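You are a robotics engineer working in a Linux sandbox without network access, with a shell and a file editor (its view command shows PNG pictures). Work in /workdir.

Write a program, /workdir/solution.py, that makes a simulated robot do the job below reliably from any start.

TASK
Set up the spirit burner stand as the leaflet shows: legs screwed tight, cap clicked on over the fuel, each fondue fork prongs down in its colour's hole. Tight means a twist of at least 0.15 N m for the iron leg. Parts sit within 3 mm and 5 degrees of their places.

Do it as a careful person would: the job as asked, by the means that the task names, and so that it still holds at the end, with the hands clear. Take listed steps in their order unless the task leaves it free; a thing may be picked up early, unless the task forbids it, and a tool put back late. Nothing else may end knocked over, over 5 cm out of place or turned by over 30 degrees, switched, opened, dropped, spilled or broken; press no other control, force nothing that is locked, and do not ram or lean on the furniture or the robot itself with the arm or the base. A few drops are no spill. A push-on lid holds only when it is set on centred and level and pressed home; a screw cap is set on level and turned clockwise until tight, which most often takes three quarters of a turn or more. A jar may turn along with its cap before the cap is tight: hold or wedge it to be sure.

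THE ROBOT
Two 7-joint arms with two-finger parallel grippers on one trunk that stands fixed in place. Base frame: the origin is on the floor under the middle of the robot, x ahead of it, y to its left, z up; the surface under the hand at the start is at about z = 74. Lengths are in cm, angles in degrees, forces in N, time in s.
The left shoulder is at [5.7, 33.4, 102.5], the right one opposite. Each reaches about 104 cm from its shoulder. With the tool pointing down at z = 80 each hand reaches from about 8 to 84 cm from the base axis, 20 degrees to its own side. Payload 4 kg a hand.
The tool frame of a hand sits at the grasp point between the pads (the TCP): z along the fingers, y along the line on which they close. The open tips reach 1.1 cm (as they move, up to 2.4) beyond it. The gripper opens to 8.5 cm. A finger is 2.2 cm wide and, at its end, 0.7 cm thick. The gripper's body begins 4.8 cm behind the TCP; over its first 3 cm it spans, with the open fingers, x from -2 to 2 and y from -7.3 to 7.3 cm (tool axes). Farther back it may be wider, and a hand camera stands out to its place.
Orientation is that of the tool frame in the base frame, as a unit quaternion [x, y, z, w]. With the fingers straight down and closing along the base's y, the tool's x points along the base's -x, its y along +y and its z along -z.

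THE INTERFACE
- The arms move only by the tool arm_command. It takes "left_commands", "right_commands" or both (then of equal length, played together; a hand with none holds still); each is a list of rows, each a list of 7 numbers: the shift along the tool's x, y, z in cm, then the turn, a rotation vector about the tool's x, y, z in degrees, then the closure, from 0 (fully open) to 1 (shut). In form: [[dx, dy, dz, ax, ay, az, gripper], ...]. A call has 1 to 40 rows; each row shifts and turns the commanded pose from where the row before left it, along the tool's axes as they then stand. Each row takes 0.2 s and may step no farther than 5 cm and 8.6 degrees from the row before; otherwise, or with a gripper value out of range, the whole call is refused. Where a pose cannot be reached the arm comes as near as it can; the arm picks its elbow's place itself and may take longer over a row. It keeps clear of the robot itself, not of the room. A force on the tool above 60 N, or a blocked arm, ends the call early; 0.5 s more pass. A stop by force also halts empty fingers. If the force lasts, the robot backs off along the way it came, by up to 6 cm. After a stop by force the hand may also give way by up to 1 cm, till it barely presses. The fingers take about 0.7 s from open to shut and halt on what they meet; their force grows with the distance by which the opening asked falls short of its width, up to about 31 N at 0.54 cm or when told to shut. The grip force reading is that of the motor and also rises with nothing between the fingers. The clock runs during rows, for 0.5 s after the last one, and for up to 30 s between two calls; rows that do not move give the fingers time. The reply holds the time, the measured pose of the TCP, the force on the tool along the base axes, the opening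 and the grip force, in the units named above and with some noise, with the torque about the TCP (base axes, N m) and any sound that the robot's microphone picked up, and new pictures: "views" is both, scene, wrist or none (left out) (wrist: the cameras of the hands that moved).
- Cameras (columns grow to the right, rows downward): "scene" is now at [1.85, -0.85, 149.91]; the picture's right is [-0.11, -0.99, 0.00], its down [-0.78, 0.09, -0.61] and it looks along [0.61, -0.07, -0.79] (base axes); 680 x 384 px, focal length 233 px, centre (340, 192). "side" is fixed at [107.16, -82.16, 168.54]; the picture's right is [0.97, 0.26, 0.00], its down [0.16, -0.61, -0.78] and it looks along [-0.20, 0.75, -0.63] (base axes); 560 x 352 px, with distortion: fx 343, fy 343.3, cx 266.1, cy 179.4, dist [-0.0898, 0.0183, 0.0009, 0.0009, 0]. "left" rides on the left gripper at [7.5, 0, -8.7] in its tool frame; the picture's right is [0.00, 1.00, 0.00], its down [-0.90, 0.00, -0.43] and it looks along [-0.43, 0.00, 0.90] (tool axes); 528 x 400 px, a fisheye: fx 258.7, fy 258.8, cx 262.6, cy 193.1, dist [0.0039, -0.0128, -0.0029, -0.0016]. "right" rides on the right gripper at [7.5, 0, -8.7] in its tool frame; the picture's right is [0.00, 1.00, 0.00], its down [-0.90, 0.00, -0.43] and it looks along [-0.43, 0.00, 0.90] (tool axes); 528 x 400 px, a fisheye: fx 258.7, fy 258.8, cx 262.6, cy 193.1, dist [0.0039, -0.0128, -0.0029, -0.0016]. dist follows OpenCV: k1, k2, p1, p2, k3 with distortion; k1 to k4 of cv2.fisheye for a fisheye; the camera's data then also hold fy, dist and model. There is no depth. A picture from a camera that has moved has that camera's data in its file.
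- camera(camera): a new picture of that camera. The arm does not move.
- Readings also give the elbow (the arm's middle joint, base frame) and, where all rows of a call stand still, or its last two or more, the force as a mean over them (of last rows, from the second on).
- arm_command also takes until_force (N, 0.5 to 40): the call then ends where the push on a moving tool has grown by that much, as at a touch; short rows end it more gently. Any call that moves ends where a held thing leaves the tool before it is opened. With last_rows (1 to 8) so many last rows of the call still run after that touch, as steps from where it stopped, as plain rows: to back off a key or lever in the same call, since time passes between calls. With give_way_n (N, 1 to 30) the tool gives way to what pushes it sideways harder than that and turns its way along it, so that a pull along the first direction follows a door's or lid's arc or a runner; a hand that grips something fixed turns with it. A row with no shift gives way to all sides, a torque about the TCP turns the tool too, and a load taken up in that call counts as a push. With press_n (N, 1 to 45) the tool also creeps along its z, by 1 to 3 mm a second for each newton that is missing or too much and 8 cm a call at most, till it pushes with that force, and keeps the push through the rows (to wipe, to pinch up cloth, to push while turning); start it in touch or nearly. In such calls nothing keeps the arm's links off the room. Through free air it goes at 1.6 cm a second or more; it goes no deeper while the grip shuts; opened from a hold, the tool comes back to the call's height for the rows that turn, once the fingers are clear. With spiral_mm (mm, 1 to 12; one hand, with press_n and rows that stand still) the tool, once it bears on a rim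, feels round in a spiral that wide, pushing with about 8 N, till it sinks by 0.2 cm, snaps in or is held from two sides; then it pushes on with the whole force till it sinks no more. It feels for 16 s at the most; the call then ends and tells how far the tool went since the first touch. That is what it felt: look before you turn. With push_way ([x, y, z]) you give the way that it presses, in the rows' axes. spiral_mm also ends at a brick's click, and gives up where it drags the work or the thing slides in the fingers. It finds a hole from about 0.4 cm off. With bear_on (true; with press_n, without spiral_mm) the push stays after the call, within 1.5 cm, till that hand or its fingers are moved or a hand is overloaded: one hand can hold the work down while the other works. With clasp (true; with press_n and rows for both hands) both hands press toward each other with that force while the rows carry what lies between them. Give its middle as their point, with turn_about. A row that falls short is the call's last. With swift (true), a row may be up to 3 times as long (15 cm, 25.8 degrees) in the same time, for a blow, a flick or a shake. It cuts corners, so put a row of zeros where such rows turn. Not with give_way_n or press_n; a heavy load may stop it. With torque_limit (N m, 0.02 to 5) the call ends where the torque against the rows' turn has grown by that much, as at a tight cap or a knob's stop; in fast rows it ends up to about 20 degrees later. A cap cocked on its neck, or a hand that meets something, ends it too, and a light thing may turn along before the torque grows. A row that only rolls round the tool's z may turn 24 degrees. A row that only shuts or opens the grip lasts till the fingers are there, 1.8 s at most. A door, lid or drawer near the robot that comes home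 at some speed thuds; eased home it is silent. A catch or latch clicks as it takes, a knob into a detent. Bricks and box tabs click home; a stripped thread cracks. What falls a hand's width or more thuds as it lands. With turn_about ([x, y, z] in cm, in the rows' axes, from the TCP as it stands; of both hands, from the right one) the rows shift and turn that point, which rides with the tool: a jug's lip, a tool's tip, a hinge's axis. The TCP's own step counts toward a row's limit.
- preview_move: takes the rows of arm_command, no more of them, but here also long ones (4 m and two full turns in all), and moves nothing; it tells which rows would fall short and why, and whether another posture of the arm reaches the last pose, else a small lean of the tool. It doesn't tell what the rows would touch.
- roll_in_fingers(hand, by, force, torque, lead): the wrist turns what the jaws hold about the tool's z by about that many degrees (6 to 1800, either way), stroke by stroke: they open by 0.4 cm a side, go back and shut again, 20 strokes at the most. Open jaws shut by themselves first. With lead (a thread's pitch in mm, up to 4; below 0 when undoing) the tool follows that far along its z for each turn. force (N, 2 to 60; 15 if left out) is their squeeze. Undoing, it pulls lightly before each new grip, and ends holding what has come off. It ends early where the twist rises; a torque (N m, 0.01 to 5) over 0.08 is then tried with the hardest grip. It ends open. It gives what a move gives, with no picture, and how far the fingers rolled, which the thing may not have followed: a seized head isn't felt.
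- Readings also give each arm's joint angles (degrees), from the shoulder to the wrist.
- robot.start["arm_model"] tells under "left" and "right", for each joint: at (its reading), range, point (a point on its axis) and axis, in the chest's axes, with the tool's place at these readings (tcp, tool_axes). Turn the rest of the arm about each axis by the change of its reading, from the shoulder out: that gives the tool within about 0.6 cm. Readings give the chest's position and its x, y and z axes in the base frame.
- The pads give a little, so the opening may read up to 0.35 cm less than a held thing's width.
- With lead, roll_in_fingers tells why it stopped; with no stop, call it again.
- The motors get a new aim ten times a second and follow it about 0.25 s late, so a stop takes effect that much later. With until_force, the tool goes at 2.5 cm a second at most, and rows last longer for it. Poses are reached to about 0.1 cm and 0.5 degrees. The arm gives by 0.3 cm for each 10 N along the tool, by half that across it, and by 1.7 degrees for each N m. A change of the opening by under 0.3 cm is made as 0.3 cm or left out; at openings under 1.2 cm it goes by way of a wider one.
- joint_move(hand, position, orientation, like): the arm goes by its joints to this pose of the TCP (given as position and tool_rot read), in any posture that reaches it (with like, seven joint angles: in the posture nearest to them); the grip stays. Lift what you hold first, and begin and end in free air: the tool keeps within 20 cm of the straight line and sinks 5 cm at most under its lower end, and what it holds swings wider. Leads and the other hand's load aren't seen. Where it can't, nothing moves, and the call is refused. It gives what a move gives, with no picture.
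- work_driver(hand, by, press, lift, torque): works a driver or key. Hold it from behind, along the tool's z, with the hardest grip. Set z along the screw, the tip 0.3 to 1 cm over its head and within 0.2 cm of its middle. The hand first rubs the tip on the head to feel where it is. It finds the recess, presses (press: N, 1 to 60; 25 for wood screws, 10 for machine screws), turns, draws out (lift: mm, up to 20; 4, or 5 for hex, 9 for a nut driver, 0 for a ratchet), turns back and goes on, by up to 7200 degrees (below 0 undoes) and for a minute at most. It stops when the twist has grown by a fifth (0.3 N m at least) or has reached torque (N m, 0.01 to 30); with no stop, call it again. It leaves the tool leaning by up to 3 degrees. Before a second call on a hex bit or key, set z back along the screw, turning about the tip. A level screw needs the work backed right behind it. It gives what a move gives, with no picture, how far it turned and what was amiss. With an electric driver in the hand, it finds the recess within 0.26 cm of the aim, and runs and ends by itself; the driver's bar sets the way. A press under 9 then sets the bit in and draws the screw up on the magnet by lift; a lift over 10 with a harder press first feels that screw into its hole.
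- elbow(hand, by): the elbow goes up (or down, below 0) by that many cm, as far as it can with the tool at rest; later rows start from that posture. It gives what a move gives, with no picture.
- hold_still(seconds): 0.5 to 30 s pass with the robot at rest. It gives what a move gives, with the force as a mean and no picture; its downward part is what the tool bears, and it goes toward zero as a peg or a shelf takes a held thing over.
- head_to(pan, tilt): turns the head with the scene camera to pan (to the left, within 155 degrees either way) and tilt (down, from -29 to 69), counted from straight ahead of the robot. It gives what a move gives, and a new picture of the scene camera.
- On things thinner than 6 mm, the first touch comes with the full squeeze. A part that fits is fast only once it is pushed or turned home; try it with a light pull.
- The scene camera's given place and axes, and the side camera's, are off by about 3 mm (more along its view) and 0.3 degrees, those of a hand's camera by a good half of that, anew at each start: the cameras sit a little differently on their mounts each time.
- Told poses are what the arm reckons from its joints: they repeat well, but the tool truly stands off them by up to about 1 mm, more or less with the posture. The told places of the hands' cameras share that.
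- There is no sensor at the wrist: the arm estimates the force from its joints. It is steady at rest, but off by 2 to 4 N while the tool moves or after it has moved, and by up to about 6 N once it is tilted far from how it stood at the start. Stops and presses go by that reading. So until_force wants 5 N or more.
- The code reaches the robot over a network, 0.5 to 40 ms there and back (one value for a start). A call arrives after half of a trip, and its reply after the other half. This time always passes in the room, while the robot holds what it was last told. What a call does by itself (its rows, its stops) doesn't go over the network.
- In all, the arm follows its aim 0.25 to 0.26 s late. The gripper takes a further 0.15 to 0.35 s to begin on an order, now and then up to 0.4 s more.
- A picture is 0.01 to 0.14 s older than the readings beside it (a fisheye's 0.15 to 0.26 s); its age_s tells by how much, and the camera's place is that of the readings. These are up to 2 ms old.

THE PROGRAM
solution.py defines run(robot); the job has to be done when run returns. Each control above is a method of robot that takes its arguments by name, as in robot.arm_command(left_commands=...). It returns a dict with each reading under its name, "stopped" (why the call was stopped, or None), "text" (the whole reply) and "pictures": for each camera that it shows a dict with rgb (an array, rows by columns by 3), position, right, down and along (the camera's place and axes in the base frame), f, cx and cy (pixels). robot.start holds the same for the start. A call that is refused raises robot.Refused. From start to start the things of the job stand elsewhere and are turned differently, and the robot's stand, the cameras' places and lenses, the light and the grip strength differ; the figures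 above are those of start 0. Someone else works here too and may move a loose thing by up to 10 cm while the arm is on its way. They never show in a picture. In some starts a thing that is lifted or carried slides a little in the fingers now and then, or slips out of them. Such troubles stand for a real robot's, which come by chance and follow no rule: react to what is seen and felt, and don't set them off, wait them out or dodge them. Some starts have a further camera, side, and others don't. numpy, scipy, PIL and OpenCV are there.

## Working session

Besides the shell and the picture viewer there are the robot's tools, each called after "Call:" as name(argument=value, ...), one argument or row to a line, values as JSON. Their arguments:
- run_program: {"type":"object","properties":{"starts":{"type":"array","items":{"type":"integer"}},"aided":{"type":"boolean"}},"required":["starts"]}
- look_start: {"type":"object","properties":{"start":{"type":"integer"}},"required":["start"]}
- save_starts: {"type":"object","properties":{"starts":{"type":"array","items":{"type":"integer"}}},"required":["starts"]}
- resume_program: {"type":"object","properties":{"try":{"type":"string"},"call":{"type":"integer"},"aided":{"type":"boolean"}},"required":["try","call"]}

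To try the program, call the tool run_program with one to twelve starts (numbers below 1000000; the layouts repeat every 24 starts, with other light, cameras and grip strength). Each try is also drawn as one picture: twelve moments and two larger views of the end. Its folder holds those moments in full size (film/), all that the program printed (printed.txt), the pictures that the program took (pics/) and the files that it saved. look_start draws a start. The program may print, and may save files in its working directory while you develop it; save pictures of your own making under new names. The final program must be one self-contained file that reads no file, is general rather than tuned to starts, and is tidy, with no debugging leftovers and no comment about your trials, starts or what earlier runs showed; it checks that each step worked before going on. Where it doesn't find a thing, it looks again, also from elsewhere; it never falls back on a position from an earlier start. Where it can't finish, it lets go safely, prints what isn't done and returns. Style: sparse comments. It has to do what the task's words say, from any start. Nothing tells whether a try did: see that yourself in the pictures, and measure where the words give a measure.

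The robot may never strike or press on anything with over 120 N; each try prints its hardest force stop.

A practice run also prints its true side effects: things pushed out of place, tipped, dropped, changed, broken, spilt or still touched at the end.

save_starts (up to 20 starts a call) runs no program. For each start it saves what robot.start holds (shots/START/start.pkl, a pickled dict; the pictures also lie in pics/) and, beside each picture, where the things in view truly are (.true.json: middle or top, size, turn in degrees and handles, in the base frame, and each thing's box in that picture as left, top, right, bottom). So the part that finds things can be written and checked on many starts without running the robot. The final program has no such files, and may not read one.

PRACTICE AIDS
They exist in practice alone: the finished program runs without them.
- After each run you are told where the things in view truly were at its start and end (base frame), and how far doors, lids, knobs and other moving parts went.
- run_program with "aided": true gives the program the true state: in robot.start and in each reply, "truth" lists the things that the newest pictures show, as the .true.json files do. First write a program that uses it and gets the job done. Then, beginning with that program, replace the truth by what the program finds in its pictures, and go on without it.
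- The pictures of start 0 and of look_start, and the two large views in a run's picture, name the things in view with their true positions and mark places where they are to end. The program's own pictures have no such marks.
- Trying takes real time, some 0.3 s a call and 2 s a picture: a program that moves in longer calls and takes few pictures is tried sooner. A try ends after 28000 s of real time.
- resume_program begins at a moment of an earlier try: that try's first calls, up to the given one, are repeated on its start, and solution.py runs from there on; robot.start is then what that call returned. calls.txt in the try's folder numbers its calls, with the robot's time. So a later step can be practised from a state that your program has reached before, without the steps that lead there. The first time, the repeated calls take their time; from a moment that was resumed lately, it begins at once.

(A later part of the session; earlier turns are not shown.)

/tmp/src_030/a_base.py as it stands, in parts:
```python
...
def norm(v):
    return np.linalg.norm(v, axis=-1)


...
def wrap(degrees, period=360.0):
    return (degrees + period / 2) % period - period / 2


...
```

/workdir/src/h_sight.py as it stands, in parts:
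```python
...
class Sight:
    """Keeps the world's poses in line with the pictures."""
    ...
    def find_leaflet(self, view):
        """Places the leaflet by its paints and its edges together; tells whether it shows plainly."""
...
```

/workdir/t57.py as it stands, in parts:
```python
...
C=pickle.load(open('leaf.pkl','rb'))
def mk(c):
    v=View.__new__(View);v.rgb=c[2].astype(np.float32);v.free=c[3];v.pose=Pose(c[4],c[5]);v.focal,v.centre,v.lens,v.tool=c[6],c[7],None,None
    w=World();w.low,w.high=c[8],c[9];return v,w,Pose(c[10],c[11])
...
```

```bash
cd /workdir && cat src/h_sight.py src/i_choice.py
```

```text
BALL = unit(box_edges([-1, -1, -1], [1, 1, 1], 3))
WIDE, NARROW = (20, 12, 7, 4, 2.5), (6, 3.5, 2.5, 2)
ASLANT = vec(0, 0, 0.7, 6, 6, 0)


def best_of(fits):
    return max(fits, key=lambda fit: fit.score * min(1, fit.count / 90))


class Sight:
    """Keeps the world's poses in line with the pictures."""

    def __init__(self, world, arms=()):
        self.world, self.arms = world, arms

    def painted(self, view, skip=()):
        """The view's paints, with the arms and the things not skipped blanked out."""
        view = copy.copy(view)
        view.free = view.free.copy()
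        for arm in self.arms:
            if view.tool is None or norm(arm.pose.p - view.tool.p) > 5:
                for *centre, radius in arm.spheres():
                    if (centre - view.pose.p) @ view.pose.z > radius + 3:
                        view.hide(centre + radius * BALL, 1)
        for thing in self.world.known(skip):
            self.blank(view, thing)
        points = lattice(np.arange(28, 92, 1.5), np.arange(-57, 58, 1.5), [TABLE])
        points = points[self.world.room(points[:, None], 0.0, [self.world.leaflet]) > 1]
        pixels = view.project(points)
        near = view.sees(pixels) & (norm(points - view.pose.p) < 1.6 * (view.pose.p[2] - TABLE))
        colours = view.sample(view.rgb, pixels)[near]
        return Painted(view, np.median(colours if len(colours) > 20 else view.rgb[view.free > 0], 0))

    def blank(self, view, thing):
        world = self.world
        for solid in {world.board: [Board.block], world.leaflet: [Leaflet.sheet, Leaflet.foot], world.rest: []}.get(thing, thing.solids):
            points = thing.pose @ solid.skin()
            points = points[unit(points - view.pose.p) @ view.pose.z > 0.25]
            if len(points) > 2:
                view.hide(points, 0)

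    def matches(self, thing, painted, low, high, count, least):
        view, found = painted.view, [match for look in thing.looks for match in painted.search(look, low, high, count)]
        poses = [level for score, pose in sorted(found, key=lambda match: -match[0]) if score > least
                 for level in self.levels(thing, thing.turned_right(pose, view), view.pose.p)]
        twins = [other for other in self.world.known([thing]) if type(other) is type(thing) is Leg]
        return [pose for pose in poses if not any(leg.is_at(pose) for leg in twins)]

    def levels(self, thing, pose, eye):
        """A pose found as if on the table, raised along the line of sight where it may lie on something."""
        sight = eye - pose @ thing.pivot
        for base in (self.world.board, self.world.rest):
            if base.pose is not None and isinstance(thing, Part):
                plate = base.solids[0]
                raised = pose + sight * 2 * plate.half[2] / sight[2]
                overlap = [(plate.half - np.abs((base.pose @ plate.frame).inverse() @ level @ thing.skin))[:, :2].min(1).max()
                           for level in (pose, raised)]
                if max(overlap) > 0:
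                    return [raised] if min(overlap) > 2 else [pose, raised]
        return [pose]

    def find_table(self, view):
        """Bounds the table top by the stretch in which most is wood, along x and along y."""
        world, painted = self.world, self.painted(view)
        xs, ys = (np.arange(world.low[i], world.high[i]) for i in (0, 1))
        wood = view.sample(painted.map("wood"), view.project(lattice(xs, ys, [TABLE]))).reshape(len(ys), len(xs))
        for i, places, share in ((0, xs, wood[np.abs(ys) < 45].mean(0)), (1, ys, wood[:, np.abs(xs - 60) < 30].mean(1))):
            total = np.cumsum(share - 0.3)
            last = np.argmax(total - np.minimum.accumulate(total))
            world.low[i], world.high[i] = places[np.argmin(total[:last + 1])], places[last]

    def find_leaflet(self, view):
        """Places the leaflet by its paints and its edges together; tells whether it shows plainly."""
        world, leaflet = self.world, self.world.leaflet
        painted = self.painted(view, world.things)

        def rated(start):
            fit = self.fit(leaflet, [view], start, leaflet.slack, WIDE[1:])
            paints = max(painted.agreement(look.patches, fit.pose.p[None], fit.pose.R[None])[0] for look in leaflet.looks)
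            return fit.score * paints, flat(at_height(fit.pose.p, TABLE), fit.pose.yaw)

        found = [rated(leaflet.pose)] if leaflet.pose else []
        if not found or found[0][0] < 0.55:
            found += [rated(pose) for look in leaflet.looks for _, pose in painted.search(look, world.low, world.high + 5 * X[:2], 6)]
        score, leaflet.pose = max(found, key=lambda pair: pair[0])
        return score > 0.55

    def survey(self, view, wanted=None, least=0.55):
        """Looks for the loose things in a wide view; those that are not where they were become unsure."""
        world = self.world
        order = [world.board, world.pot, world.ring, world.rest, *world.forks, world.cup, world.tin, world.cap, *world.legs]
        loose = [thing for thing in order if thing.home is None and thing in (wanted or order)]
        painted = self.painted(view, loose)
        for thing in sorted(loose, key=lambda thing: not thing.sure):
            if thing.pose is not None and painted.near(thing.look_for(thing.pose), thing.pose) > 0.42:
                self.blank(painted.view, thing)
                continue
            high = np.minimum(world.high - 2, [100, 90])
            poses = [pose for pose in self.matches(thing, painted, world.low + 2, high, 4, least)
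                     if not any(thing.alike(pose, other) for other in thing.refuted)]
            if thing.sure:
                thing.sure, thing.hints = False, poses[:2]
            elif poses:
                world.put(thing, poses[0])
                self.blank(painted.view, thing)

    def fit(self, thing, views, pose, slack, reaches, frame=None, skip=()):
        return Fit(views, thing.outline, pose, slack, reaches, frame or Pose(pose @ thing.pivot),
                   lambda points, eye: self.world.in_sight(points, eye, [thing, *skip]),
                   0.7 if isinstance(thing, Fork) and not slack[2] else 0.2)

    def refined(self, thing, view, pose, slack, reaches):
        fit = self.fit(thing, [view], pose, slack, reaches)
        known = thing.sure and thing.is_at(fit.pose)
        pose = thing.turned_right(fit.pose, view) if isinstance(thing, Ring) and not known else fit.pose
        return self.fit(thing, [view], pose, slack, NARROW)

    def gap(self, part, pose):
        return self.world.room((pose @ part.skin)[None], 0.0, [part])[0]

    def askew(self, part, view, pose):
        """Poses in which a part may lie aslant on something beside this one."""
        if self.gap(part, pose) > 1.5:
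            return []
        point = pose @ part.pivot
        ray = (view.pose.p - point) / (view.pose.p - point)[2]
        return [pose.about(point, turn(heading(way), tilt)) + ray * rise
                for way, tilt in ((0, 0), *((way, 14) for way in range(0, 360, 60))) for rise in (-1, 0, 1)]

    def tumbled(self, leg, view, reach):
        """Poses in which a leg may lean on something, going by the brass and iron that show."""
        painted = self.painted(view, [leg, *(part for part in self.world.parts if isinstance(part, (Round, Ring)))])
        look, middle, eye, found = Leg.looks[0], leg.centre[:2], view.pose.p, []
        for _, spot in painted.search(Leg.glint, middle - reach, middle + reach):
            ray = unit(spot.p - eye)
            level = unit(np.cross(ray, UP + 0.01))
            sides = np.array([turn(ray, degrees) @ level for degrees in range(0, 360, 6)])
            for slope, height in itertools.product(heading(np.arange(-60, 61, 12)), TABLE + np.arange(1.5, 9)):
                axes = slope[0] * np.cross(ray, sides) + slope[1] * ray
                R = np.stack([np.cross(sides, axes), sides, axes], -1)
                feet = eye + ray * (height - eye[2]) / ray[2] - Leg.collar * axes
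                score = painted.agreement(look.keys + look.patches, feet, R)
                found.append((score.max(), Pose(feet[np.argmax(score)], R[np.argmax(score)])))
        return [pose for score, pose in sorted(found, key=lambda match: -match[0])[:20] if score > 0.4]

    def lying_on(self, part, view, best, guess, reach):
        """The fit of a part that rests aslant on something, if that is plainly better than the best level one."""
        places = [best.pose] if best.score > 0.5 else [guess] if part.is_at(guess) else [guess, part.pose]
        starts = [start for place in places for start in self.askew(part, view, place)]
        starts += self.tumbled(part, view, reach) if isinstance(part, Leg) else []
        fits = [self.refined(part, view, pose, part.slack + ASLANT, WIDE[1:]) for pose in starts]
        fits = [fit for fit in fits if fit.score > 0.65 and fit.matched > 1.2 * best.matched
                and (fit.pose @ part.skin)[:, 2].min() > TABLE - 0.4]
        return max(fits, key=lambda fit: fit.matched, default=best)

    def flattened(self, part, view, best):
        """The level fit in place of a slanting one, unless it is plainly worse."""
        pose, eye = part.levelled(part.nearest(best.pose)), view.pose.p
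        if between(pose.z, best.pose.z) < 0.5:
            return best
        best = self.refined(part, view, part.nearest(best.pose), part.slack, NARROW)
        point, height = pose @ part.pivot, (part.look_for(pose).stance @ part.pivot)[2]
        pose = pose + (eye - point) * (height - point[2]) / (eye - point)[2]
        level = best_of([self.refined(part, view, start, part.slack, WIDE[1:]) for start in self.levels(part, pose, eye)])
        return level if level.matched > 0.86 * best.matched else best

    def leaning(self, fork, view):
        """The best fit of a fork that leans on the rim of its hole."""
        rim = Pose(self.world.board.pose @ Board.holes[fork.colour])
        upright = Pose(rim.p - 5 * UP, align(fork.pose.z, UP) @ fork.pose.R)
        starts = [upright.about(rim.p, turn(np.cross(UP, way), 4)) + 0.25 * way for way in heading(np.arange(0, 360, 45))]
        return best_of([self.fit(fork, [view], start, [0.08, 0.08, 0.05, 3, 3, 8], WIDE[1:], rim) for start in starts])

    def nearby(self, thing, view, reach):
        """The best fit at the known place or, failing that, within reach of it."""
        slack = thing.slack + ASLANT / 2 * (between(thing.pose.z, thing.levelled(thing.pose).z) > 2)
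        best = self.refined(thing, view, thing.pose, slack, NARROW if thing.sure else WIDE)
        starts = [thing.pose]
        if best.score < (0.7 if thing.sure else 0.9) and reach:
            middle = (thing.pose @ thing.pivot)[:2]
            starts = self.matches(thing, self.painted(view, [thing]), middle - reach, middle + reach, 1, 0.3)[:4] or starts
            best = best_of([best, *(self.refined(thing, view, pose, thing.slack, WIDE) for pose in starts)])
        if best.score < 0.5 and not thing.sure:
            best = best_of([best, *(self.refined(thing, view, thing.pose + shift, thing.slack, WIDE[1:])
                                    for shift in 1.2 * heading(np.arange(0, 360, 60)))])
        if not reach or not isinstance(thing, Part):
            return best
        if best.score < 0.7 or isinstance(thing, Leg) and self.gap(thing, best.pose) < -0.5:
            best = self.lying_on(thing, view, best, starts[0], reach)
        return self.flattened(thing, view, best)

    def locate(self, thing, view, reach=13):
        """Finds a thing near its known place in a hand's view; tells whether it did."""
        fit = self.leaning(thing, view) if isinstance(thing, Fork) and thing.stands else self.nearby(thing, view, reach)
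        fitted = [leg for leg in self.world.legs if leg.home and leg is not thing and isinstance(thing, Leg)]
        if fit.score < 0.5 or fit.count < 45 or any(leg.is_at(fit.pose) for leg in fitted):
            return False
        self.world.put(thing, thing.nearest(fit.pose))
        thing.sure = True
        return True


HOVER, LIFT = 8.0, 4.0
HANDY = vec(54, 0, TABLE)


def distinct(poses):
    """The different poses, and which of them each given one is."""
    keys = np.round([np.r_[pose.p * 5, pose.R.ravel() * 20] + 0.317 for pose in poses])
    _, first, which = np.unique(keys, axis=0, return_index=True, return_inverse=True)
    return [poses[i] for i in first], which.ravel()


def aimed_at(point, distance, yaw, tilt):
    """The tool pose whose camera sees the point from that far."""
    R = tool_axes(yaw, tilt)
    return Pose(point - R @ (MOUNT @ (distance * unit([0, -0.1, 1]))), R)


class Transfer:
    """An arm, its hold and grip on the part, the goal, the postures above both ends and a way between them."""
    drop, way = 0.0, ()

    def __init__(self, cost, arm, hold, grip, goal, above_part, above_goal):
        self.cost, self.arm, self.hold, self.grip, self.goal = cost, arm, hold, grip, goal
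        self.above_part, self.above_goal = above_part, above_goal


class Goal:
    """Poses for a part, the height from which it is lowered there, and whether the hand twirls it."""

    def __init__(self, poses, rise=LIFT, twirl=False, costs=0.0):
        self.poses, self.rise, self.twirl, self.costs = poses, rise, twirl, np.reshape(costs, (-1, 1))


class Chooser:
    """Chooses arms, grips, viewpoints and free spots."""

    def __init__(self, world, arms):
        self.world, self.arms = world, arms

    def rate(self, arm, poses, grips, run, hands, skip, near):
        tools, which = distinct([pose @ grip for pose in poses for grip in grips])
        others = arm.other.spheres(arm.other.planner.parked)
        cost, joints = arm.planner.postures([run(tool) for tool in tools], hands, others, near, skip)
        return cost[which].reshape(len(poses), -1), joints[which].reshape(len(poses), -1, 7)

    def skipped(self, part):
        if part is self.world.board:
            return [Board.plate, Board.seat]
        return [part, self.world.rest] if isinstance(part, Fork) else [part]

    def grip_costs(self, part, hold):
        """Grips like those that have failed cost more."""
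        return hold.costs + [sum(norm(grip.twist_to(bad)) < 25 for bad in part.spoilt) ** 2 / 2 for grip in hold.grips]

    def picks(self, arm, part, poses, hold):
        """The cost of taking the part from each pose by each grip, and the posture above it."""
        jaws = hand_spheres(hold.gape)
        cost, joints = self.rate(arm, poses, hold.grips, lambda tool: [tool.back(HOVER), tool.back(3), tool, tool + LIFT * UP],
                                 [(jaws, 0.8), *[(jaws, 0.2)] * 3], self.skipped(part), arm.joints)
        return cost + self.grip_costs(part, hold), joints

    def puts(self, arm, part, goal, hold, grips, near):
        """The cost of setting the part down in each pose by each grip, and the posture above it."""
        jaws = low = hand_spheres(min(hold.width + part.play, hold.gape))
        if goal.twirl:
            low = np.concatenate([np.c_[jaws[:, :3] @ turn(UP, a), jaws[:, 3]] for a in range(0, 360, 30)])
        cost, joints = self.rate(arm, goal.poses, grips, lambda tool: [tool + goal.rise * UP, tool, tool.back(HOVER - 2)],
                                 [(jaws, 0.6), (low, 0.15), (jaws, 0.3)], [part], near)
        return cost + goal.costs, joints

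    def transfer(self, part, goal, fine):
        """The best way to take the part to the goal, or None."""
        plans = []
        for arm, hold in itertools.product(self.arms, part.holds(part.pose, fine)):
            (first,), (starts,) = self.picks(arm, part, [part.pose], hold)
            first = first + 0.7 * (not arm.other.is_parked)
            good = [i for i in np.argsort(first)[:max(24, 1500 // len(goal.poses))] if np.isfinite(first[i])]
            if not good:
                continue
            second, ends = self.puts(arm, part, goal, hold, [hold.grips[i] for i in good], starts[good[0]])
            total = first[good] + second + joint_distance(starts[good], ends) / 120 + 2 * (starts[good, 5] * ends[..., 5] < 0)
            plans += [Transfer(total[i, j], arm, hold, hold.grips[good[j]], goal.poses[i], starts[good[j]], ends[i, j])
                      for i, j in np.argwhere(np.isfinite(total))]
        for _ in range(4):
            if not plans:
                break
            plan = min(plans, key=lambda plan: plan.cost)
            arm = plan.arm
            lifted = arm.planner.like(part.pose @ plan.grip + LIFT * UP, plan.above_part)
            plan.way = Roadmap(arm.planner, lifted, plan.above_goal, plan.hold.width, Load(part, plan.grip.inverse(), plan.hold),
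                               arm.other.spheres(arm.other.planner.parked)).route(arm.rng)
            if plan.way:
                return plan
            plans = [other for other in plans if other.arm is not arm or 50 < joint_distance(other.above_part, plan.above_part)
                     + joint_distance(other.above_goal, plan.above_goal)]
        return None

    def onward(self, part, poses, goal):
        """The cost of going on from each pose to the goal; with no goal, that of a fine hold alone."""
        level = [lying(pose.p, bearing(pose.z)) if pose.z[2] < 0.7 else pose for pose in poses]
        (hold,), totals = part.holds(level[0], True), []
        for arm in self.arms:
            ends = self.puts(arm, part, goal, hold, hold.grips, arm.planner.parked)[0].min(0) if goal else 0
            totals.append((self.picks(arm, part, level, hold)[0] + ends).min(1))
        return np.min(totals, 0)

    def spots(self, part, stances, keep_out=None):
        """Sets of free poses on the table, the handiest first."""
        world = self.world
        spots = lattice(np.arange(34, 78, 3.0), np.arange(-45, 46, 3.0), [TABLE])
        spots = spots[world.room(spots[:, None] + UP, 0.0, [part]) >= 4]
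        rank = norm((spots - HANDY) * [1.5, 1, 1]) + 0.5 * norm(spots - part.centre)
        while len(spots) and np.isfinite(rank.min()):
            spot = spots[np.argmin(rank)]
            rank[np.argmin(rank)] = np.inf
            poses = stances(spot)
            points = np.array([pose @ part.skin for pose in poses])
            free = world.room(points, 0.0, [part]) > 2.5
            free &= ((points[..., :2] > world.low + 3) & (points[..., :2] < world.high - 6)).all((1, 2))
            if keep_out is not None:
                free &= keep_out(points) > 2.5
            if free.any():
                rank[norm(spots - spot) < 5] = np.inf
                yield [pose for pose, good in zip(poses, free) if good]

    def staging(self, part, stances, fine, goal=None, keep_out=None):
        """The best way to take the part to a free spot from which the goal is in reach, or None."""
        if not any(np.isfinite(self.picks(arm, part, [part.pose], hold)[0]).any()
                   for arm in self.arms for hold in part.holds(part.pose, fine)):
            return None
        found = []
        for poses in itertools.islice(self.spots(part, stances, keep_out), 30):
            costs = self.onward(part, poses, goal)
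            good = np.flatnonzero(np.isfinite(costs))
            plan = self.transfer(part, Goal([poses[i] for i in good], costs=costs[good]), fine) if len(good) else None
            found += [plan] if plan else []
            if len(found) == 3:
                break
        return min(found, key=lambda plan: plan.cost, default=None)

    def way_down(self, arm):
        """A way to lay the held part on a free spot, as low as the fingers allow, or None."""
        part, hold, grip = arm.load.part, arm.load.hold, arm.load.in_tool.inverse()
        spots = list(itertools.islice(self.spots(part, lambda spot: part.laid(spot) + part.stood(spot)), 15))
        for drop, poses in itertools.product((0, 0.6, 1.2), spots):
            costs, ends = self.puts(arm, part, Goal([pose + drop * UP for pose in poses]), hold, [grip], arm.joints)
            if np.isfinite(costs.min()):
                plan = Transfer(costs.min(), arm, hold, grip, poses[np.argmin(costs)], None, ends[np.argmin(costs), 0])
                plan.drop = drop
                return plan
        return None

    def stretch(self, board_pose):
        """How far an arm must stretch to turn a leg on the farthest stud."""
        wrists = board_pose @ Board.studs + 45 * UP
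        return np.min([norm(wrists - arm.planner.chain.points[1]) for arm in self.arms], 0).max()

    def board_sweep(self, shift):
        """A measure of how near sets of points are to the board's way."""
        poses = [self.world.board.pose + part * shift for part in np.linspace(0, 1, 9)]
        return lambda points: np.min([Board.plate.distance(pose, points * [1, 1, 0] + (TABLE + 1) * UP).min(-1)
                                      for pose in poses], 0)

    def board_shift(self):
        """The handiest shift that brings all studs within reach, and the parts in its way."""
        world, options = self.world, []
        loose = [thing for thing in world.known([world.board]) if thing.home is None]
        for length, way in itertools.product(range(2, 25), range(100, 261, 10)):
            shift = length * heading(way)
            edge = (world.board.pose + shift) @ world.board.skin
            if self.stretch(world.board.pose + shift) < 71 and (edge[:, :2] > world.low + 1).all():
                gap = self.board_sweep(shift)
                hit = [thing for thing in loose if gap(thing.pose @ thing.skin) < 1.2]
                if all(isinstance(thing, Part) for thing in hit):
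                    options.append((length + 8 * len(hit), shift, hit))
        if not options:
            raise Failed("there is no room to bring the board nearer")
        return min(options, key=lambda option: option[0])[1:]

    def drag(self, shift):
        """The best way to take the board by its seat and slide it."""
        board, options = self.world.board, []
        (hold,) = board.holds(board.pose, False)
        jaws = hand_spheres(hold.gape)
        for arm in self.arms:
            (costs,), (joints,) = self.rate(
                arm, [board.pose], hold.grips, lambda tool: [tool.back(HOVER), tool, tool + shift, tool.back(HOVER) + shift],
                [(jaws, 0.5)] * 4, self.skipped(board), arm.joints)
            costs = costs + self.grip_costs(board, hold)
            best = np.argmin(costs)
            options.append(Transfer(costs[best], arm, hold, hold.grips[best], board.pose + shift, joints[best], None))
        plan = min(options, key=lambda option: option.cost)
        if not np.isfinite(plan.cost):
            raise Failed("no hand reaches the board")
        return plan

    def viewpoint(self, thing, used):
        """An arm and a posture for a close look at the thing, away from the eyes used before."""
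        point = thing.pose @ thing.pivot
        tools = [aimed_at(point, 19 + 0.6 * thing.radius, yaw, tilt) for yaw in range(0, 360, 30) for tilt in (-25, -5, 15, 35)]
        eyes = np.array([tool @ MOUNT.p for tool in tools])
        skin = thing.pose @ thing.skin[::max(1, len(thing.skin) // 30)] + 0.3 * UP
        costs = np.array([abs(between(eye - point, UP) - thing.slant) / 20
                          + 5 * (1 - self.world.in_sight(skin, eye, [thing]).mean())
                          + sum(4 * np.exp(-norm(eye - other) / 8) for other in used) for eye in eyes])
        return self.best_posture(tools, costs)

    def best_posture(self, tools, costs):
        options = []
        for arm in self.arms:
            (cost,), (joints,) = self.rate(arm, [HERE], tools, lambda tool: [tool], [(hand_spheres(8.5), 2.5)], (), arm.joints)
            cost = cost + costs + 0.7 * (not arm.other.is_parked)
            options.append((cost.min(), arm, joints[np.argmin(cost)]))
        cost, arm, joints = min(options, key=lambda option: option[0])
        return (arm, joints) if np.isfinite(cost) else (None, None)
```

```bash
cd /workdir && cat src/j_finder.py src/k_handler.py src/l_job.py src/z_run.py
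```

```text
class Finder:
    """Moves the head and the hands so as to see things."""

    def __init__(self, link, world, arms, sight, chooser):
        self.link, self.world, self.arms, self.sight, self.chooser = link, world, arms, sight, chooser

    def head_view(self, pan=0, tilt=52):
        for arm in self.arms:
            arm.park()
        self.link.call("head_to", pan=pan, tilt=tilt)
        return View(self.link.call("camera", camera="scene")["pictures"]["scene"])

    def head_views(self):
        return (self.head_view(pan, tilt) for pan, tilt in ((0, 52), (25, 48), (-25, 48)))

    def view_from(self, arm, joints):
        arm.other.park()
        if arm.opening < 8.45:
            arm.grip(8.5)
        arm.travel(joints)
        return arm.look()

    def inspect(self, thing, looks=2, reach=13):
        """Looks at the thing's place from close by; tells whether it is there."""
        used = []
        for _ in range(looks):
            arm, joints = self.chooser.viewpoint(thing, used)
            if arm is None:
                break
            view = self.view_from(arm, joints)
            used.append(view.pose.p)
            if self.sight.locate(thing, view, reach):
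                return True
        return False

    def wide_views(self):
        """Views of the table, first by the head and then by the hands."""
        yield from self.head_views()
        for x, y in ((50, 42), (78, 38), (78, 0), (52, 0), (50, -42), (78, -38)):
            tools = [aimed_at(vec(x, y, TABLE), 42, yaw, tilt) for yaw in range(0, 360, 30) for tilt in (-25, -5, 15)]
            arm, joints = self.chooser.best_posture(tools, [between(tool.R @ MOUNT.z, -UP) / 15 for tool in tools])
            if arm is not None:
                yield self.view_from(arm, joints)

    def confirm(self, thing):
        """Checks the thing's supposed places one after the other."""
        guesses = ([thing.pose] if thing.pose is not None else []) + thing.hints
        thing.hints = []
        for guess in guesses:
            self.world.put(thing, guess)
            if self.inspect(thing):
                return True
            thing.refuted.append(guess)
        thing.pose = None
        return False

    def find(self, thing):
        if thing.sure or self.confirm(thing):
            return
        for least in (0.55, 0.4):
            thing.refuted = []
            for view in self.wide_views():
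                self.sight.survey(view, [thing], least)
                if self.confirm(thing):
                    return
        raise Failed(f"the {thing.name} is nowhere to be seen")

    def refresh(self):
        """Looks over the table, and closely at whatever is not where it was."""
        view = self.head_view()
        self.sight.find_leaflet(view)
        self.sight.survey(view)
        unsure = [thing for thing in self.world.known([self.world.leaflet, self.world.rest]) if not thing.sure]
        for thing in sorted(unsure, key=lambda thing: thing.centre[1]):
            self.confirm(thing)


class Handler:
    """Picks parts up, carries them and sets them down."""

    def __init__(self, world, sight, chooser):
        self.world, self.sight, self.chooser = world, sight, chooser

    def reach_for(self, part, plan):
        """Brings the open fingers around the part, looking on the way."""
        arm = plan.arm
        arm.other.park()
        arm.grip(plan.hold.gape)
        arm.travel(plan.above_part)
        planned, jaws = part.pose @ plan.grip, hand_spheres(plan.hold.gape)
        for distance in (3.5, 0.0, None):
            if not self.sight.locate(part, arm.look(), 0 if distance is None else 13) and distance is not None:
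                part.sure = False
                raise Failed(f"the {part.name} is not where it was")
            tool = part.pose @ plan.grip
            room = arm.planner.hand_room(tool.p[None], tool.R[None], jaws, self.chooser.skipped(part))[0][0]
            if norm(tool.p - planned.p) > 0.4 + 0.4 * (distance or 0) or norm(tool.twist_to(planned)) > 8 or room < 0:
                raise Failed(f"the {part.name} has moved")
            planned = tool
            if distance is not None and arm.line(tool.back(distance), 0.8, until_force=9):
                part.sure = False
                raise Failed(f"the fingers met something at the {part.name}")
        arm.settle(planned)

    def grasp(self, part, plan):
        arm = plan.arm
        part.spoilt.append(plan.grip)
        self.reach_for(part, plan)
        arm.grip(0)
        if abs(arm.opening - plan.hold.width) > 0.4 or arm.opening < 0.25:
            part.sure = False
            raise Failed(f"the fingers missed the {part.name}")
        part.spoilt.pop()

    def take(self, part, plan):
        self.grasp(part, plan)
        plan.arm.load = Load(part, plan.grip.inverse(), plan.hold)

    def pick(self, part, plan):
        arm = plan.arm
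        self.take(part, plan)
        arm.line(arm.pose + LIFT * UP, 1.0)
        view = arm.look()
        self.check_load(arm, view)
        if isinstance(part, Ring):
            # Its holes show best now, with the lit table behind them.
            turned = self.sight.fit(part, [view], part.pose, [0.03, 0.03, 0, 0, 0, 3], NARROW)
            arm.load.in_tool = arm.pose.inverse() @ turned.pose

    def check_load(self, arm, view):
        """Measures how the part lies in the fingers, where it slides mostly downward, a fork lengthwise."""
        load = arm.load
        part, before, across = load.part, view.tool @ load.in_tool, view.tool.R[:, 1]
        level = unit(np.cross(across, -UP))
        axes = before.R if isinstance(part, Fork) else np.c_[level, across, np.cross(level, across)]
        pads = Pose(view.tool.back(0.8 - finger_tip(arm.opening)).p, axes)
        before = part.trued(before, view, pads)
        fit = self.sight.fit(part, [view], before, part.steady, NARROW, pads)
        for drop in (0, 0.8, 1.6, -0.8, -1.6) if fit.score < 0.85 else ():
            slid = self.sight.fit(part, [view], before + drop * pads.z, part.sliding, WIDE, pads)
            fit = slid if slid.score > fit.score + 0.12 else fit
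            if fit.score > 0.7:
                break
        seen = part.trued(fit.pose if fit.score > 0.4 else before, view, pads)
        wrong_way = isinstance(part, Fork) and part.is_reversed(seen, view)
        load.in_tool = view.tool.inverse() @ (part.spun(seen) if wrong_way else seen)
        part.pose = arm.pose @ load.in_tool
        if wrong_way:
            raise Failed(f"the {part.name} is held the wrong way round")

    def bring_to(self, arm, pose):
        """Moves the held part straight to this pose, stopping at a touch."""
        return arm.line(pose @ arm.load.in_tool.inverse(), 1.0, until_force=9)

    def lower(self, arm, pose, entry):
        """Lowers the held part till it bears on something; returns how far above the pose that is."""
        tool, above = pose @ arm.load.in_tool.inverse(), (entry + 0.3) * UP
        if not (self.bring_to(arm, pose + above) or arm.settle(tool + above)):
            arm.line(tool + -0.6 * UP, 0.14, until_force=6)
        return arm.load.part.pose.p[2] - pose.p[2]

    def feel(self, arm):
        """Feels round for the seat; tells whether the part sank in or is held from two sides."""
        down = arm.pose.R.T @ -UP
        reply = arm.rows(np.zeros((8, 6)), press_n=7, spiral_mm=3, push_way=down.tolist())
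        return "held from two sides" in reply["text"]

    def let_go(self, arm):
        load = arm.load
        arm.release(min(load.hold.width + load.part.play, load.hold.gape))
        arm.line(arm.pose.back(HOVER - 2), 1.5)

    def set_down(self, plan):
        arm, part = plan.arm, plan.arm.load.part
        arm.travel(plan.above_goal, plan.way)
        self.check_load(arm, arm.look())
        if self.lower(arm, plan.goal + plan.drop * UP, 0.3) > 0.8:
            raise Failed(f"the {part.name} met something on the way down")
        self.let_go(arm)
        part.pose = plan.goal
        part.sure = self.sight.locate(part, arm.look())

    def move(self, part, plan):
        """Takes the part to a place on the table."""
        self.pick(part, plan)
        self.set_down(plan)

    def put_aside(self, arm):
        """Lays the held part on a free spot or, failing that, on whatever is under it."""
        part = arm.load.part
        arm.line(arm.pose + 5 * UP, 1.0, until_force=12)
        plan = self.chooser.way_down(arm)
        try:
            if plan:
                self.set_down(plan)
        finally:
            if arm.load:
                part.sure = False
                arm.line(Pose(at_height(arm.pose.p, TABLE), arm.pose.R), 0.4, until_force=6)
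                self.let_go(arm)

    def drag(self, plan):
        arm, board = plan.arm, self.world.board
        shift = plan.goal.p - board.pose.p
        self.grasp(board, plan)
        start = arm.pose
        arm.line(start + shift, 0.5, until_force=25)
        self.world.put(board, board.pose + (arm.pose.p - start.p) * [1, 1, 0])
        arm.grip(plan.hold.gape)
        arm.line(arm.pose.back(HOVER), 1.5)
        board.sure = False
        self.sight.locate(board, arm.look())


class Step:
    """A part and its place on the anchor.

    It is lowered from rise, can first meet something at entry and is in when under leeway, all above that place.
    """

    def __init__(self, part, anchor, place, rise, entry, leeway, finish=None):
        self.part, self.anchor, self.place, self.finish = part, anchor, place, finish
        self.rise, self.entry, self.leeway = rise, entry, leeway
        self.finished = False

    @property
    def pose(self):
        return self.anchor.pose @ self.place

    def goal(self):
        return Goal(self.part.places(self.pose), self.rise, isinstance(self.part, Leg))

    def is_met(self, extra_height=0.0):
        """Whether the part, as last seen, is in its place."""
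        part, off = self.part, self.pose.inverse() @ self.part.pose
        return (norm(off.p[:2]) < part.tolerance and abs(off.p[2]) < part.tolerance + extra_height
                and between(off.z, UP) < 10 and abs(wrap(off.yaw, part.symmetry)) < 4.5)


class Job:
    def __init__(self, robot):
        self.link, self.world = Link(robot), World()
        self.arms = left, right = [Arm(hand, self.link, self.world) for hand in HANDS]
        left.other, right.other = right, left
        self.sight, self.chooser = Sight(self.world, self.arms), Chooser(self.world, self.arms)
        self.finder = Finder(self.link, self.world, self.arms, self.sight, self.chooser)
        self.handler = Handler(self.world, self.sight, self.chooser)
        world, board = self.world, self.world.board
        self.steps = [Step(world.cup, board, flat(2 * UP), 9, 0.7, 0.4),
                      Step(world.tin, world.cup, flat(0.4 * UP), 9, 2.0, 1.1),
                      Step(world.cap, world.cup, flat(1.4 * UP), 9, 1.8, 0.6, self.click),
                      *(Step(leg, board, flat(stud), 5.5, 0.8, 0.66, self.screw) for leg, stud in zip(world.legs, Board.studs)),
                      Step(world.ring, board, flat(10.5 * UP), 4.5, 0.9, 0.45),
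                      Step(world.pot, world.ring, flat(0.82 * UP), 4.5, 0.8, 0.4),
                      *(Step(fork, board, flat(Board.holes[fork.colour] - 5 * UP), 8, 5, 2.0, self.prop) for fork in world.forks)]

    def run(self):
        tasks = [("look over the table", self.begin),
                 *((f"fit the {step.part.name}", lambda step=step: self.fit(step)) for step in self.steps),
                 ("check the stand", self.review)]
        for number, (name, task) in enumerate(tasks):
            if not self.insist(task):
                print("Not done:", "; ".join(name for name, _ in tasks[number:]))
                break
        self.insist(self.stand_clear)

    def insist(self, task, attempts=8):
        for _ in range(attempts):
            try:
                task()
                return True
            except Exception as trouble:
                print(f"{self.link.readings['clock']:.0f} s: {trouble}")
                self.recover()
        return False

    def recover(self):
        for arm in self.arms:
            try:
                if arm.load and not arm.load.fast:
                    self.handler.put_aside(arm)
                elif not arm.is_parked:
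                    arm.release(min(arm.opening + 1.5, 8.5))
                    arm.line(arm.pose.back(5), 1.5, until_force=12)
            except Exception as trouble:
                print(trouble)

    def stand_clear(self):
        for arm in self.arms:
            arm.park()

    def begin(self):
        for arm in self.arms:
            if not arm.is_parked:
                arm.line(Pose(at_height(arm.pose.p, 107), arm.pose.R))
                arm.look()
        view = self.finder.head_view()
        for arm in self.arms:
            arm.look()
        self.sight.find_table(view)
        for view in self.finder.head_views():
            if self.sight.find_leaflet(view):
                break

    def fetch_board(self):
        """Slides the board nearer if a hand could not turn a leg on every stud."""
        world, chooser = self.world, self.chooser
        for _ in range(8):
            self.finder.find(world.board)
            if chooser.stretch(world.board.pose) < 72.2 or all(leg.home for leg in world.legs):
                return
            shift, in_the_way = chooser.board_shift()
            if not in_the_way:
                self.handler.drag(chooser.drag(shift))
                continue
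            part = in_the_way[0]
            plan = chooser.staging(part, part.laid, False, keep_out=chooser.board_sweep(shift))
            if not plan:
                raise Failed(f"the {part.name} cannot be moved out of the board's way")
            self.handler.move(part, plan)
        raise Failed("the board does not come within reach")

    def way_to(self, step):
        """A transfer that takes the part to its place, after moving it to where that can be done."""
        part, chooser = step.part, self.chooser
        for _ in range(7):
            self.finder.find(part)
            goal, is_leg = step.goal(), isinstance(part, Leg)
            lies = is_leg and part.pose.z[2] < 0.7
            plan = None if lies else chooser.transfer(part, goal, True)
            if plan:
                return plan
            plan = chooser.staging(part, part.stood if is_leg else part.laid, lies, goal)
            plan = plan or lies and chooser.staging(part, part.laid, False)
            if plan:
                self.handler.move(part, plan)
            elif not self.make_room(part, step.pose.p):
                break
        part.sure = False
        raise Failed(f"no way is found to bring the {part.name} to its place")

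    def make_room(self, part, place):
        """Moves away the loose part that is nearest to this one or to its place; tells whether it could."""
        def gap(points):
            return np.minimum(norm((points - part.centre)[..., :2]), norm((points - place)[..., :2])).min(-1) - 13

        loose = [other for other in self.world.known([part]) if isinstance(other, Part) and other.home is None]
        for other in sorted(loose, key=lambda other: gap(other.pose @ other.skin)):
            plan = gap(other.pose @ other.skin) < 0 and self.chooser.staging(other, other.laid, False, keep_out=gap)
            if plan:
                self.handler.move(other, plan)
                return True
        return False

    def fit(self, step):
        part, world, handler = step.part, self.world, self.handler
        self.finder.refresh()
        self.fetch_board()
        if part is world.pot:
            step.place = flat(step.place.p, world.board.pose.yaw + 230 - world.ring.pose.yaw)
        part.hints += [step.pose] * step.finished
        self.finder.find(part)
        if step.finished and step.is_met():
            return self.fasten(step)
        step.finished, on_stud = False, isinstance(part, Leg) and step.is_met(step.leeway)
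        plan = self.way_to(step)
        arm, step.place = plan.arm, step.anchor.pose.inverse() @ plan.goal
        if on_stud:
            handler.take(part, plan)
        else:
            handler.pick(part, plan)
            self.check_hold(arm.load)
            arm.travel(plan.above_goal, plan.way)
            self.link.sounds.clear()
            self.insert(arm, step)
        if step.finish:
            step.finish(arm)
        step.finished = True
        handler.let_go(arm)
        self.verify(step, arm.look())

    def check_hold(self, load):
        if isinstance(load.part, Leg) and load.slide > 1.1:
            raise Failed(f"the {load.part.name} has slid too far to be screwed in")

    def insert(self, arm, step):
        part, handler = step.part, self.handler
        for beyond in (0, 0, 0.2, -0.2):
            self.aim(arm, step)
            height = handler.lower(arm, step.pose + beyond * unit(np.cross(arm.pose.R[:, 1], UP)), step.entry)
            if -0.5 < height < step.leeway:
                return
            if 0 < height < step.entry + 0.5 and not isinstance(part, Fork):
                held = handler.feel(arm)
                if part.pose.p[2] - step.pose.p[2] < step.leeway + 0.25 * held:
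                    return
            arm.line(arm.pose + (step.pose.p[2] + step.rise - part.pose.p[2]) * UP)
        raise Failed(f"the {part.name} does not go into its place")

    def aim(self, arm, step):
        """Measures the held part and its place, from above it and again from close over it."""
        world, part, anchor, views = self.world, step.part, step.anchor, []
        for height in (None, step.entry + 1.0):
            if height is not None:
                self.handler.bring_to(arm, step.pose + height * UP)
            view = arm.look()
            self.handler.check_load(arm, view)
            self.check_hold(arm.load)
            for solid in part.solids:
                view.hide(part.pose @ solid.skin())
            views.append(view)
            if not self.follow_board(views, [part]):
                world.board.sure = False
                if not self.sight.locate(world.board, view):
                    raise Failed("the board is not where it was")
                views = [view]
            if anchor is not world.board:
                fit = self.sight.fit(anchor, views, world.board.pose @ anchor.home, [0.06, 0.06, 0, 0, 0, 0], (2.5, 2), skip=[part])
                anchor.pose = fit.pose if fit.score > 0.5 else anchor.pose

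    def follow_board(self, views, skip=()):
        """Corrects the board's pose, which should not have changed much; false if it is plainly not there."""
        board = self.world.board
        fit = self.sight.fit(board, views, board.pose, [0.3, 0.3, 0, 0, 0, 1], (10, *NARROW), skip=skip)
        if fit.score > 0.5:
            self.world.put(board, fit.pose)
        return fit.score > 0.5 or fit.count < 40

    def fasten(self, step):
        """From now on the part goes along with the board."""
        part = step.part
        part.pose = part.pose if isinstance(part, (Pot, Fork)) else step.pose
        part.home = self.world.board.pose.inverse() @ part.pose

    def verify(self, step, view=None):
        """Checks by sight that the part has stayed in its place; returns the view that shows it."""
        part, used = step.part, []
        for _ in range(4):
            part.pose, part.home = step.pose, None
            if view is None:
                arm, joints = self.chooser.viewpoint(part, used)
                if arm is None:
                    break
                view = self.finder.view_from(arm, joints)
            if self.follow_board([view]):
                part.pose = step.pose
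                if self.sight.locate(part, view, 0) and step.is_met():
                    self.fasten(step)
                    return view
            used.append(view.pose.p)
            view = None
        part.sure = self.world.board.sure = False
        raise Failed(f"the {part.name} is not seen in its place")

    def review(self):
        """Looks again at the parts that stand loose, and refits any that has left its place."""
        view = None
        for step in self.steps:
            if step.part.home is None:
                view = self.fit(step)
            elif isinstance(step.part, (Pot, Fork)):
                view = self.verify(step, view)

    def click(self, arm):
        for force in (32, 42):
            if "snap" not in " ".join(self.link.sounds):
                arm.rows(np.zeros((8, 6)), press_n=force)
        if "snap" not in " ".join(self.link.sounds):
            raise Failed("the cap does not click")
        arm.line(arm.pose + 0.05 * UP)

    def screw(self, arm):
        """Turns the leg till it is tight; between bouts the fingers go back to the middle of its collar."""
        arm.load.fast, height = True, self.world.board.pose.p[2] + Board.studs[0, 2] + Leg.collar + 1.5
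        for bout in range(5):
            text = arm.call("roll_in_fingers", hand=arm.hand, by=1800, force=25, torque=0.22, lead=0.8)["text"]
            slip = re.search(r"at about ([\d.]+) N m", text)
            if "rose to the torque" in text or bout > 1 and slip and float(slip[1]) > 0.165:
                return
            if abs(arm.pose.p[2] - height) > 0.4:
                arm.grip(Leg.width + 0.8)
                arm.line(Pose(at_height(arm.pose.p, height), arm.pose.R), 0.5, until_force=9)
        raise Failed("the leg does not get tight")

    def prop(self, arm):
        """Brings the fork's points to the side of the hole on which it leans, so that it stays upright."""
        fork = arm.load.part.pose
        for aside, up in ((0, 0.4), (0.75, 0.4), (0.75, 0.05)):
            self.handler.bring_to(arm, fork @ Pose([aside, 0, up]))


def run(robot):
    Job(robot).run()
```

```bash
cd /workdir && cat sv.py lib.py ed.py vw.py dry.py t57.sh t57.py && ls runs | tail -15
```

```text
from heads import *
from t10 import FL
SH=sorted(int(d.split('/')[-1]) for d in glob.glob('shots/*') if os.path.exists(d+'/start.pkl'))
_ref={}
def ref(l):
    if l not in _ref:
        T=[]
        for s in SH:
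            if s%24==l:
                for t in truth(s):
                    if not any(o['name']==t['name'] and norm(np.array(o['centre'])-t['centre'])<.5 for o in T): T.append(t)
        _ref[l]=T
    return _ref[l]
def cases(kind='both'):
    if kind!='shots':
        seen=set()
        for s,f in heads()[::-1]:
            if s in seen: continue
            seen.add(s);w=World();yield f'h{s}',s%24,View(loadpic(f)),w,Sight(w)
    if kind!='heads':
        for s in SH:
            st=start(s);w=World();L=FL(st);yield f's{s}',s%24,View(st['pictures']['scene']),w,Sight(w,[Arm(h,L,w) for h in HANDS])
if __name__=='__main__':
    for l in range(24): print(l,len(ref(l)),[(t['centre'],t['yaw'],t['size']) for t in ref(l) if 'leaflet' in t['name']])
import glob,pickle,json,time,sys,os
for _f in sorted(glob.glob('/workdir/src/[a-y]_*.py')): exec(compile(open(_f).read(),_f,'exec'))
np.set_printoptions(precision=3,suppress=True,linewidth=170)
from mont import mont
from tr import truth
def start(s): return pickle.load(open(f'/workdir/shots/{s}/start.pkl','rb'))
def loadpic(f):
    d=json.load(open(f[:-4]+'.json')); d={k:(np.array(v,float) if isinstance(v,list) else v) for k,v in d.items()}
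    d['rgb']=cv2.imread(f)[:,:,::-1].copy(); return d
def show(view,pts=(),S=2,gain=1.0,crop=None,cols=((0,0,255),(0,255,0),(255,0,0),(255,0,255))):
    im=(255*(np.clip(view.rgb,0,255)/255)**(1/gain)).astype(np.uint8)[:,:,::-1]
    im=cv2.resize(im,None,fx=S,fy=S,interpolation=cv2.INTER_CUBIC)
    for k,P in enumerate(pts):
        for u in (view.project(P) if np.shape(P)[-1]==3 else np.array(P)):
            x,y=np.round((u+.5)*S-.5).astype(int)
            if 0<=x<im.shape[1]-1 and 0<=y<im.shape[0]-1: im[y:y+(2 if S>2 else 1),x:x+(2 if S>2 else 1)]=cols[k%4]
    if crop is not None:
        c,r=crop;x,y=np.clip(np.array(c)-r,0,None).astype(int)*S;im=im[y:y+2*r*S,x:x+2*r*S]
    return im
def true_pose(t):
    c=np.array(t['centre'],float);n=t['name'];yaw=t['yaw']
    if n=='fondue board': return flat(at_height(c,t['foot_top_z'][0]),yaw)@Pose([-3.75,0,0])
    if 'dipping' in n:
        if t['tilt']>45: return lying(c+11*heading(yaw+90),yaw-90)
        return flat(c-11*UP,yaw)
    if n=='iron leg':
        if t['tilt']>45: return lying(c-4.7*heading(yaw),yaw)
        return flat(c-4.7*UP,yaw)
    if n=='fork rest': return flat(at_height(c,74),yaw+90)
    if 'leaflet' in n: return flat(at_height(c,74),yaw-90)@Pose([9.65,0,0])
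    p=flat(c-t['size'][2]/2*UP,yaw)
    return p@Pose([-3.45,0,0]) if 'caquelon' in n else p
def fill(w,T):
    legs=iter(w.legs)
    for t in T:
        n=t['name']
        o={'fondue board':w.board,'burner cup':w.cup,'fuel tin':w.tin,'burner cap':w.cap,'pot ring':w.ring,'small caquelon':w.pot,'fork rest':w.rest}.get(n)
        if 'leaflet' in n:o=w.leaflet
        if n=='iron leg':o=next(legs)
        if 'dipping' in n:o=[f for f in w.forks if n.startswith(f.colour)][0]
        if o is not None:o.pose=true_pose(t)
    return w
def sub(p,a,b,n=1):
    p='/workdir/src/'+p;s=open(p).read();assert s.count(a)>=1,(p,a);assert n!=1 or s.count(a)==1,(p,a,s.count(a));open(p,'w').write(s.replace(a,b))
def span(p,a,b,new):
    p='/workdir/src/'+p;s=open(p).read();assert s.count(a)==1,(p,a,s.count(a));i=s.index(a);j=s.index(b,i) if b else len(s);open(p,'w').write(s[:i]+new+s[j:])
from lib import *
def records(run):
    f=open(sorted(glob.glob(f'/workdir/runs/{run}*'))[0]+'/views.pkl','rb');img=None;out=[]
    while True:
        try: r=pickle.load(f)
        except EOFError: return out
        if r['png'] is not None: img=r['png']
        r['png']=img;out.append(r)
def view_of(r,mask=True):
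    v=View.__new__(View);v.rgb=cv2.imdecode(r['png'],1).astype(np.float32);v.pose=Pose(*r['cam']);v.tool=Pose(*r['tool']);v.focal,v.centre,v.lens=r['lens'];v.free=cv2.imdecode(r['free'],0);return v
def world_of(r):
    w=World()
    for t in w.things:
        if t.name in r['world']: t.pose=Pose(*r['world'][t.name]);t.sure=True
    return w,[t for t in w.things if t.name==r['name']][0]
def draw(v,pose,edges,found,label,px=480,full=False,gain=1.3):
    E=pose@edges[:,:3];found=np.zeros(len(E),bool) if found is None or len(found)!=len(E) else found
    P=v.project(E) if len(E) else np.array([[264,200.]]);c=(P.min(0)+P.max(0))/2;r=int(np.ptp(P,axis=0).max()/2*1.15+14)
    if full or r>170: c,r=(264,264),264
    S=max(1,round(px/2/r));im=show(v,[],S,gain)
    cs,_=cv2.findContours(cv2.resize(v.free,None,fx=S,fy=S,interpolation=cv2.INTER_NEAREST),cv2.RETR_LIST,cv2.CHAIN_APPROX_NONE);cv2.drawContours(im,cs,-1,(255,120,0),1)
    for u,k in zip(P,found): x,y=np.round((u+.5)*S-1).astype(int);cv2.rectangle(im,(x,y),(x+1,y+1),(0,255,0) if k else (0,0,255),-1)
    im=np.pad(im,((300*S,)*2,(300*S,)*2,(0,0)));x,y=((np.array(c)-r+300)*S).astype(int);im=cv2.resize(im[y:y+2*r*S,x:x+2*r*S],(px,px),interpolation=cv2.INTER_AREA)
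    cv2.putText(im,label,(4,16),0,.5,(0,255,255),1);return im
if __name__=='__main__':
    R=records(sys.argv[1]);ims=[]
    for a in sys.argv[2:]:
        full=a.endswith('f');n,_,name=a.rstrip('f').partition(':')
        rs=[r for r in R if r['n']==int(n) and name in r['name']]
        r=rs[-1] if name else rs[0]
        ims.append(draw(view_of(r),Pose(*r['pose']),r['edges'],r['found'],f"{r['n']} {r['name']} {r['score']:.2f}",480 if len(sys.argv)>5 else 640,full))
    mont(ims,'v/a.png',min(4,len(ims)))
# dry.py first last: plans whole jobs on disturbed layouts, with parts teleported
from t10 import *
class FakeRobot:
    class Refused(Exception): pass
    def __init__(s,st): s.start=st
def make(seed):
    s=seed%24;rng=np.random.default_rng(seed);w0,_,_=world(s)
    job=Job(FakeRobot(start(s)));w=job.world;w.low,w.high=vec(24,-62),vec(104,66)
    for a in job.arms: job.link.readings[a.hand+'_joint angles']=a.planner.parked
    for t,u in zip(w.things,w0.things): t.pose,t.sure=u.pose,True
    for t in [*w.legs,w.cup,w.tin,w.cap,w.ring,w.pot]:
        old=t.pose;c=t.centre
        for _ in range(60):
            sh=(rng.random()<.35)*rng.uniform(2,8)*heading(rng.uniform(0,360))
            p=old.about(c,turn(UP,rng.uniform(0,360) if isinstance(t,(Leg,Ring)) else rng.normal(0,15)))+sh
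            P=p@t.skin
            if w.room(P[None],0.,[t])[0]>1.5 and (p@t.middle)[0]<max(c[0],88) and (P[:,:2]>w.low+2).all() and (P[:,:2]<w.high).all(): t.pose=p;break
    trail=[]
    def move(part,plan): trail.append(f'{plan.arm.hand[0].upper()}:{part.name[-5:]}>');part.pose=plan.goal
    def drag(plan): trail.append('DRAG');w.put(w.board,plan.goal)
    job.handler.move,job.handler.drag=move,drag
    job.finder.find=lambda t:None
    return job,trail
def play(seed,upto=12):
    job,trail=make(seed);w=job.world;t0=time.process_time();bad=None
    for step in job.steps[:upto]:
        try:
            job.fetch_board()
            if step.part is w.pot: step.place=flat(step.place.p,w.board.pose.yaw+230-w.ring.pose.yaw)
            plan=job.way_to(step)
            step.place=step.anchor.pose.inverse()@plan.goal;step.part.pose=plan.goal;job.fasten(step);trail.append(plan.arm.hand[0])
        except Failed as e:
            bad=f'FAIL {e} at {step.part.centre.round()} dir {bearing(step.part.pose.z):.0f}';break
    return job,trail,bad,time.process_time()-t0
def one(seed):
    job,trail,bad,t=play(seed,int(os.environ.get('UPTO',12)))
    return f"{seed} {' '.join(trail)} {bad or ''} {t:.0f}s"
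if __name__=='__main__':
    from multiprocessing import Pool
    seeds=range(int(sys.argv[1]),int(sys.argv[2])) if len(sys.argv)==3 else list(map(int,sys.argv[2:]))
    for l in Pool(2).imap(one,seeds): print(l,flush=True)
python t57.py 0 2 > /tmp/l0 & python t57.py 1 2 > /tmp/l1; wait
cat /tmp/l0 /tmp/l1 | python -c "
import sys,numpy as np
r=[l.split() for l in sys.stdin];a=np.array([x[1:] for x in r],float)
for k in (0,1):
    b=a[a[:,0]==k];print('far' if k else 'near',len(b),'good',np.percentile(b[:,1],[0,5,50]),'bad',np.percentile(b[:,2],[50,95,100]),'err',np.percentile(b[:,3],[50,95,100]),'t',b[:,4].mean().round(1))
print([r[i][:5] for i in np.argsort(a[:,1]-a[:,2])[:6]])"
from lib import *
C=pickle.load(open('leaf.pkl','rb'))
def mk(c):
    v=View.__new__(View);v.rgb=c[2].astype(np.float32);v.free=c[3];v.pose=Pose(c[4],c[5]);v.focal,v.centre,v.lens,v.tool=c[6],c[7],None,None
    w=World();w.low,w.high=c[8],c[9];return v,w,Pose(c[10],c[11])
if __name__=='__main__':
  for c in C[int(sys.argv[1])::int(sys.argv[2])]:
    v,w,r=mk(c);P=Sight(w).painted(v);L=w.leaflet;t0=time.time()
    ms=[m for look in L.looks for m in P.search(look,w.low+2,np.maximum(w.high-2,[95,0]),6)]
    fs=[Sight(w).fit(L,[v],p,L.slack,WIDE[1:]) for _,p in ms]
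    print('#',c[0],[(round(float(m[0]),2),round(float(f.score),2),int(norm(f.pose.p-r.p)+abs(wrap(f.pose.yaw-r.yaw))/3)) for m,f in zip(ms,fs)],file=open('/tmp/lall','a'))
    ms=sorted([(f.score*m[0],0,f.pose) for m,f in zip(ms,fs)],key=lambda m:-m[0])
    e=[norm(p.p-r.p)+abs(wrap(p.yaw-r.yaw))/3 for _,_,p in ms]
    good=max([m[0] for m,x in zip(ms,e) if x<5] or [0]);bad=max([m[0] for m,x in zip(ms,e) if x>8] or [0])
    print(c[0],int(r.p[0]>60),round(good,2),round(bad,2),round(e[0],1),round(time.time()-t0,1),flush=True)
028_start21
028_start23
028_start3
028_start8
029_start8
030_start101
030_start104
030_start106
030_start110
030_start112
030_start114
030_start117
030_start119
030_start96
030_start97
```

```bash
cd /workdir && cat > t60.py <<'E'
from t57 import *
for c in C[int(sys.argv[1])::int(sys.argv[2])]:
    v,w,r=mk(c);S=Sight(w);t0=time.time()
    ok=S.find_leaflet(v);p=w.leaflet.pose;t1=time.time()
    ok2=S.find_leaflet(v);p2=w.leaflet.pose
    print(c[0],int(r.p[0]>60),ok,round(norm(p.p-r.p),1),round(wrap(p.yaw-r.yaw),1),ok2,round(norm(p2.p-r.p),1),round(t1-t0,1),round(time.time()-t1,1),flush=True)
E
(timeout 500 python t60.py 0 2 > /tmp/m0 2>&1 & timeout 500 python t60.py 1 2 > /tmp/m1 2>&1; wait); cat /tmp/m0 /tmp/m1 | wc -l; cat /tmp/m0 /tmp/m1 | awk '$3!="True" || $4>2 || $6!="True" || $7>2' | head -30; head -3 /tmp/m0
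```

```text
153
h2 0 False 1.2 -0.6 False 1.2 3.0 3.0
s0 1 True 1.9 0.9 True 2.1 2.7 0.0
h112 1 False 0.7 -0.8 False 0.7 2.8 2.6
h0 1 True 2.2 0.1 True 2.1 2.8 0.0
s1023 1 True 2.2 -0.2 True 2.1 2.1 0.0
s1056 1 True 2.2 -1.2 True 2.2 2.4 0.0
s1081 0 False 0.8 -0.3 False 0.8 2.9 2.9
s1084 1 True 2.1 -0.8 True 2.1 2.6 0.0
s1105 0 False 0.2 -0.1 False 0.2 3.0 2.9
h97 0 True 0.4 0.3 True 0.4 2.8 0.0
h119 1 True 1.1 -0.4 True 1.0 2.6 0.0
h114 1 True 0.5 0.1 True 0.4 2.7 0.0
```

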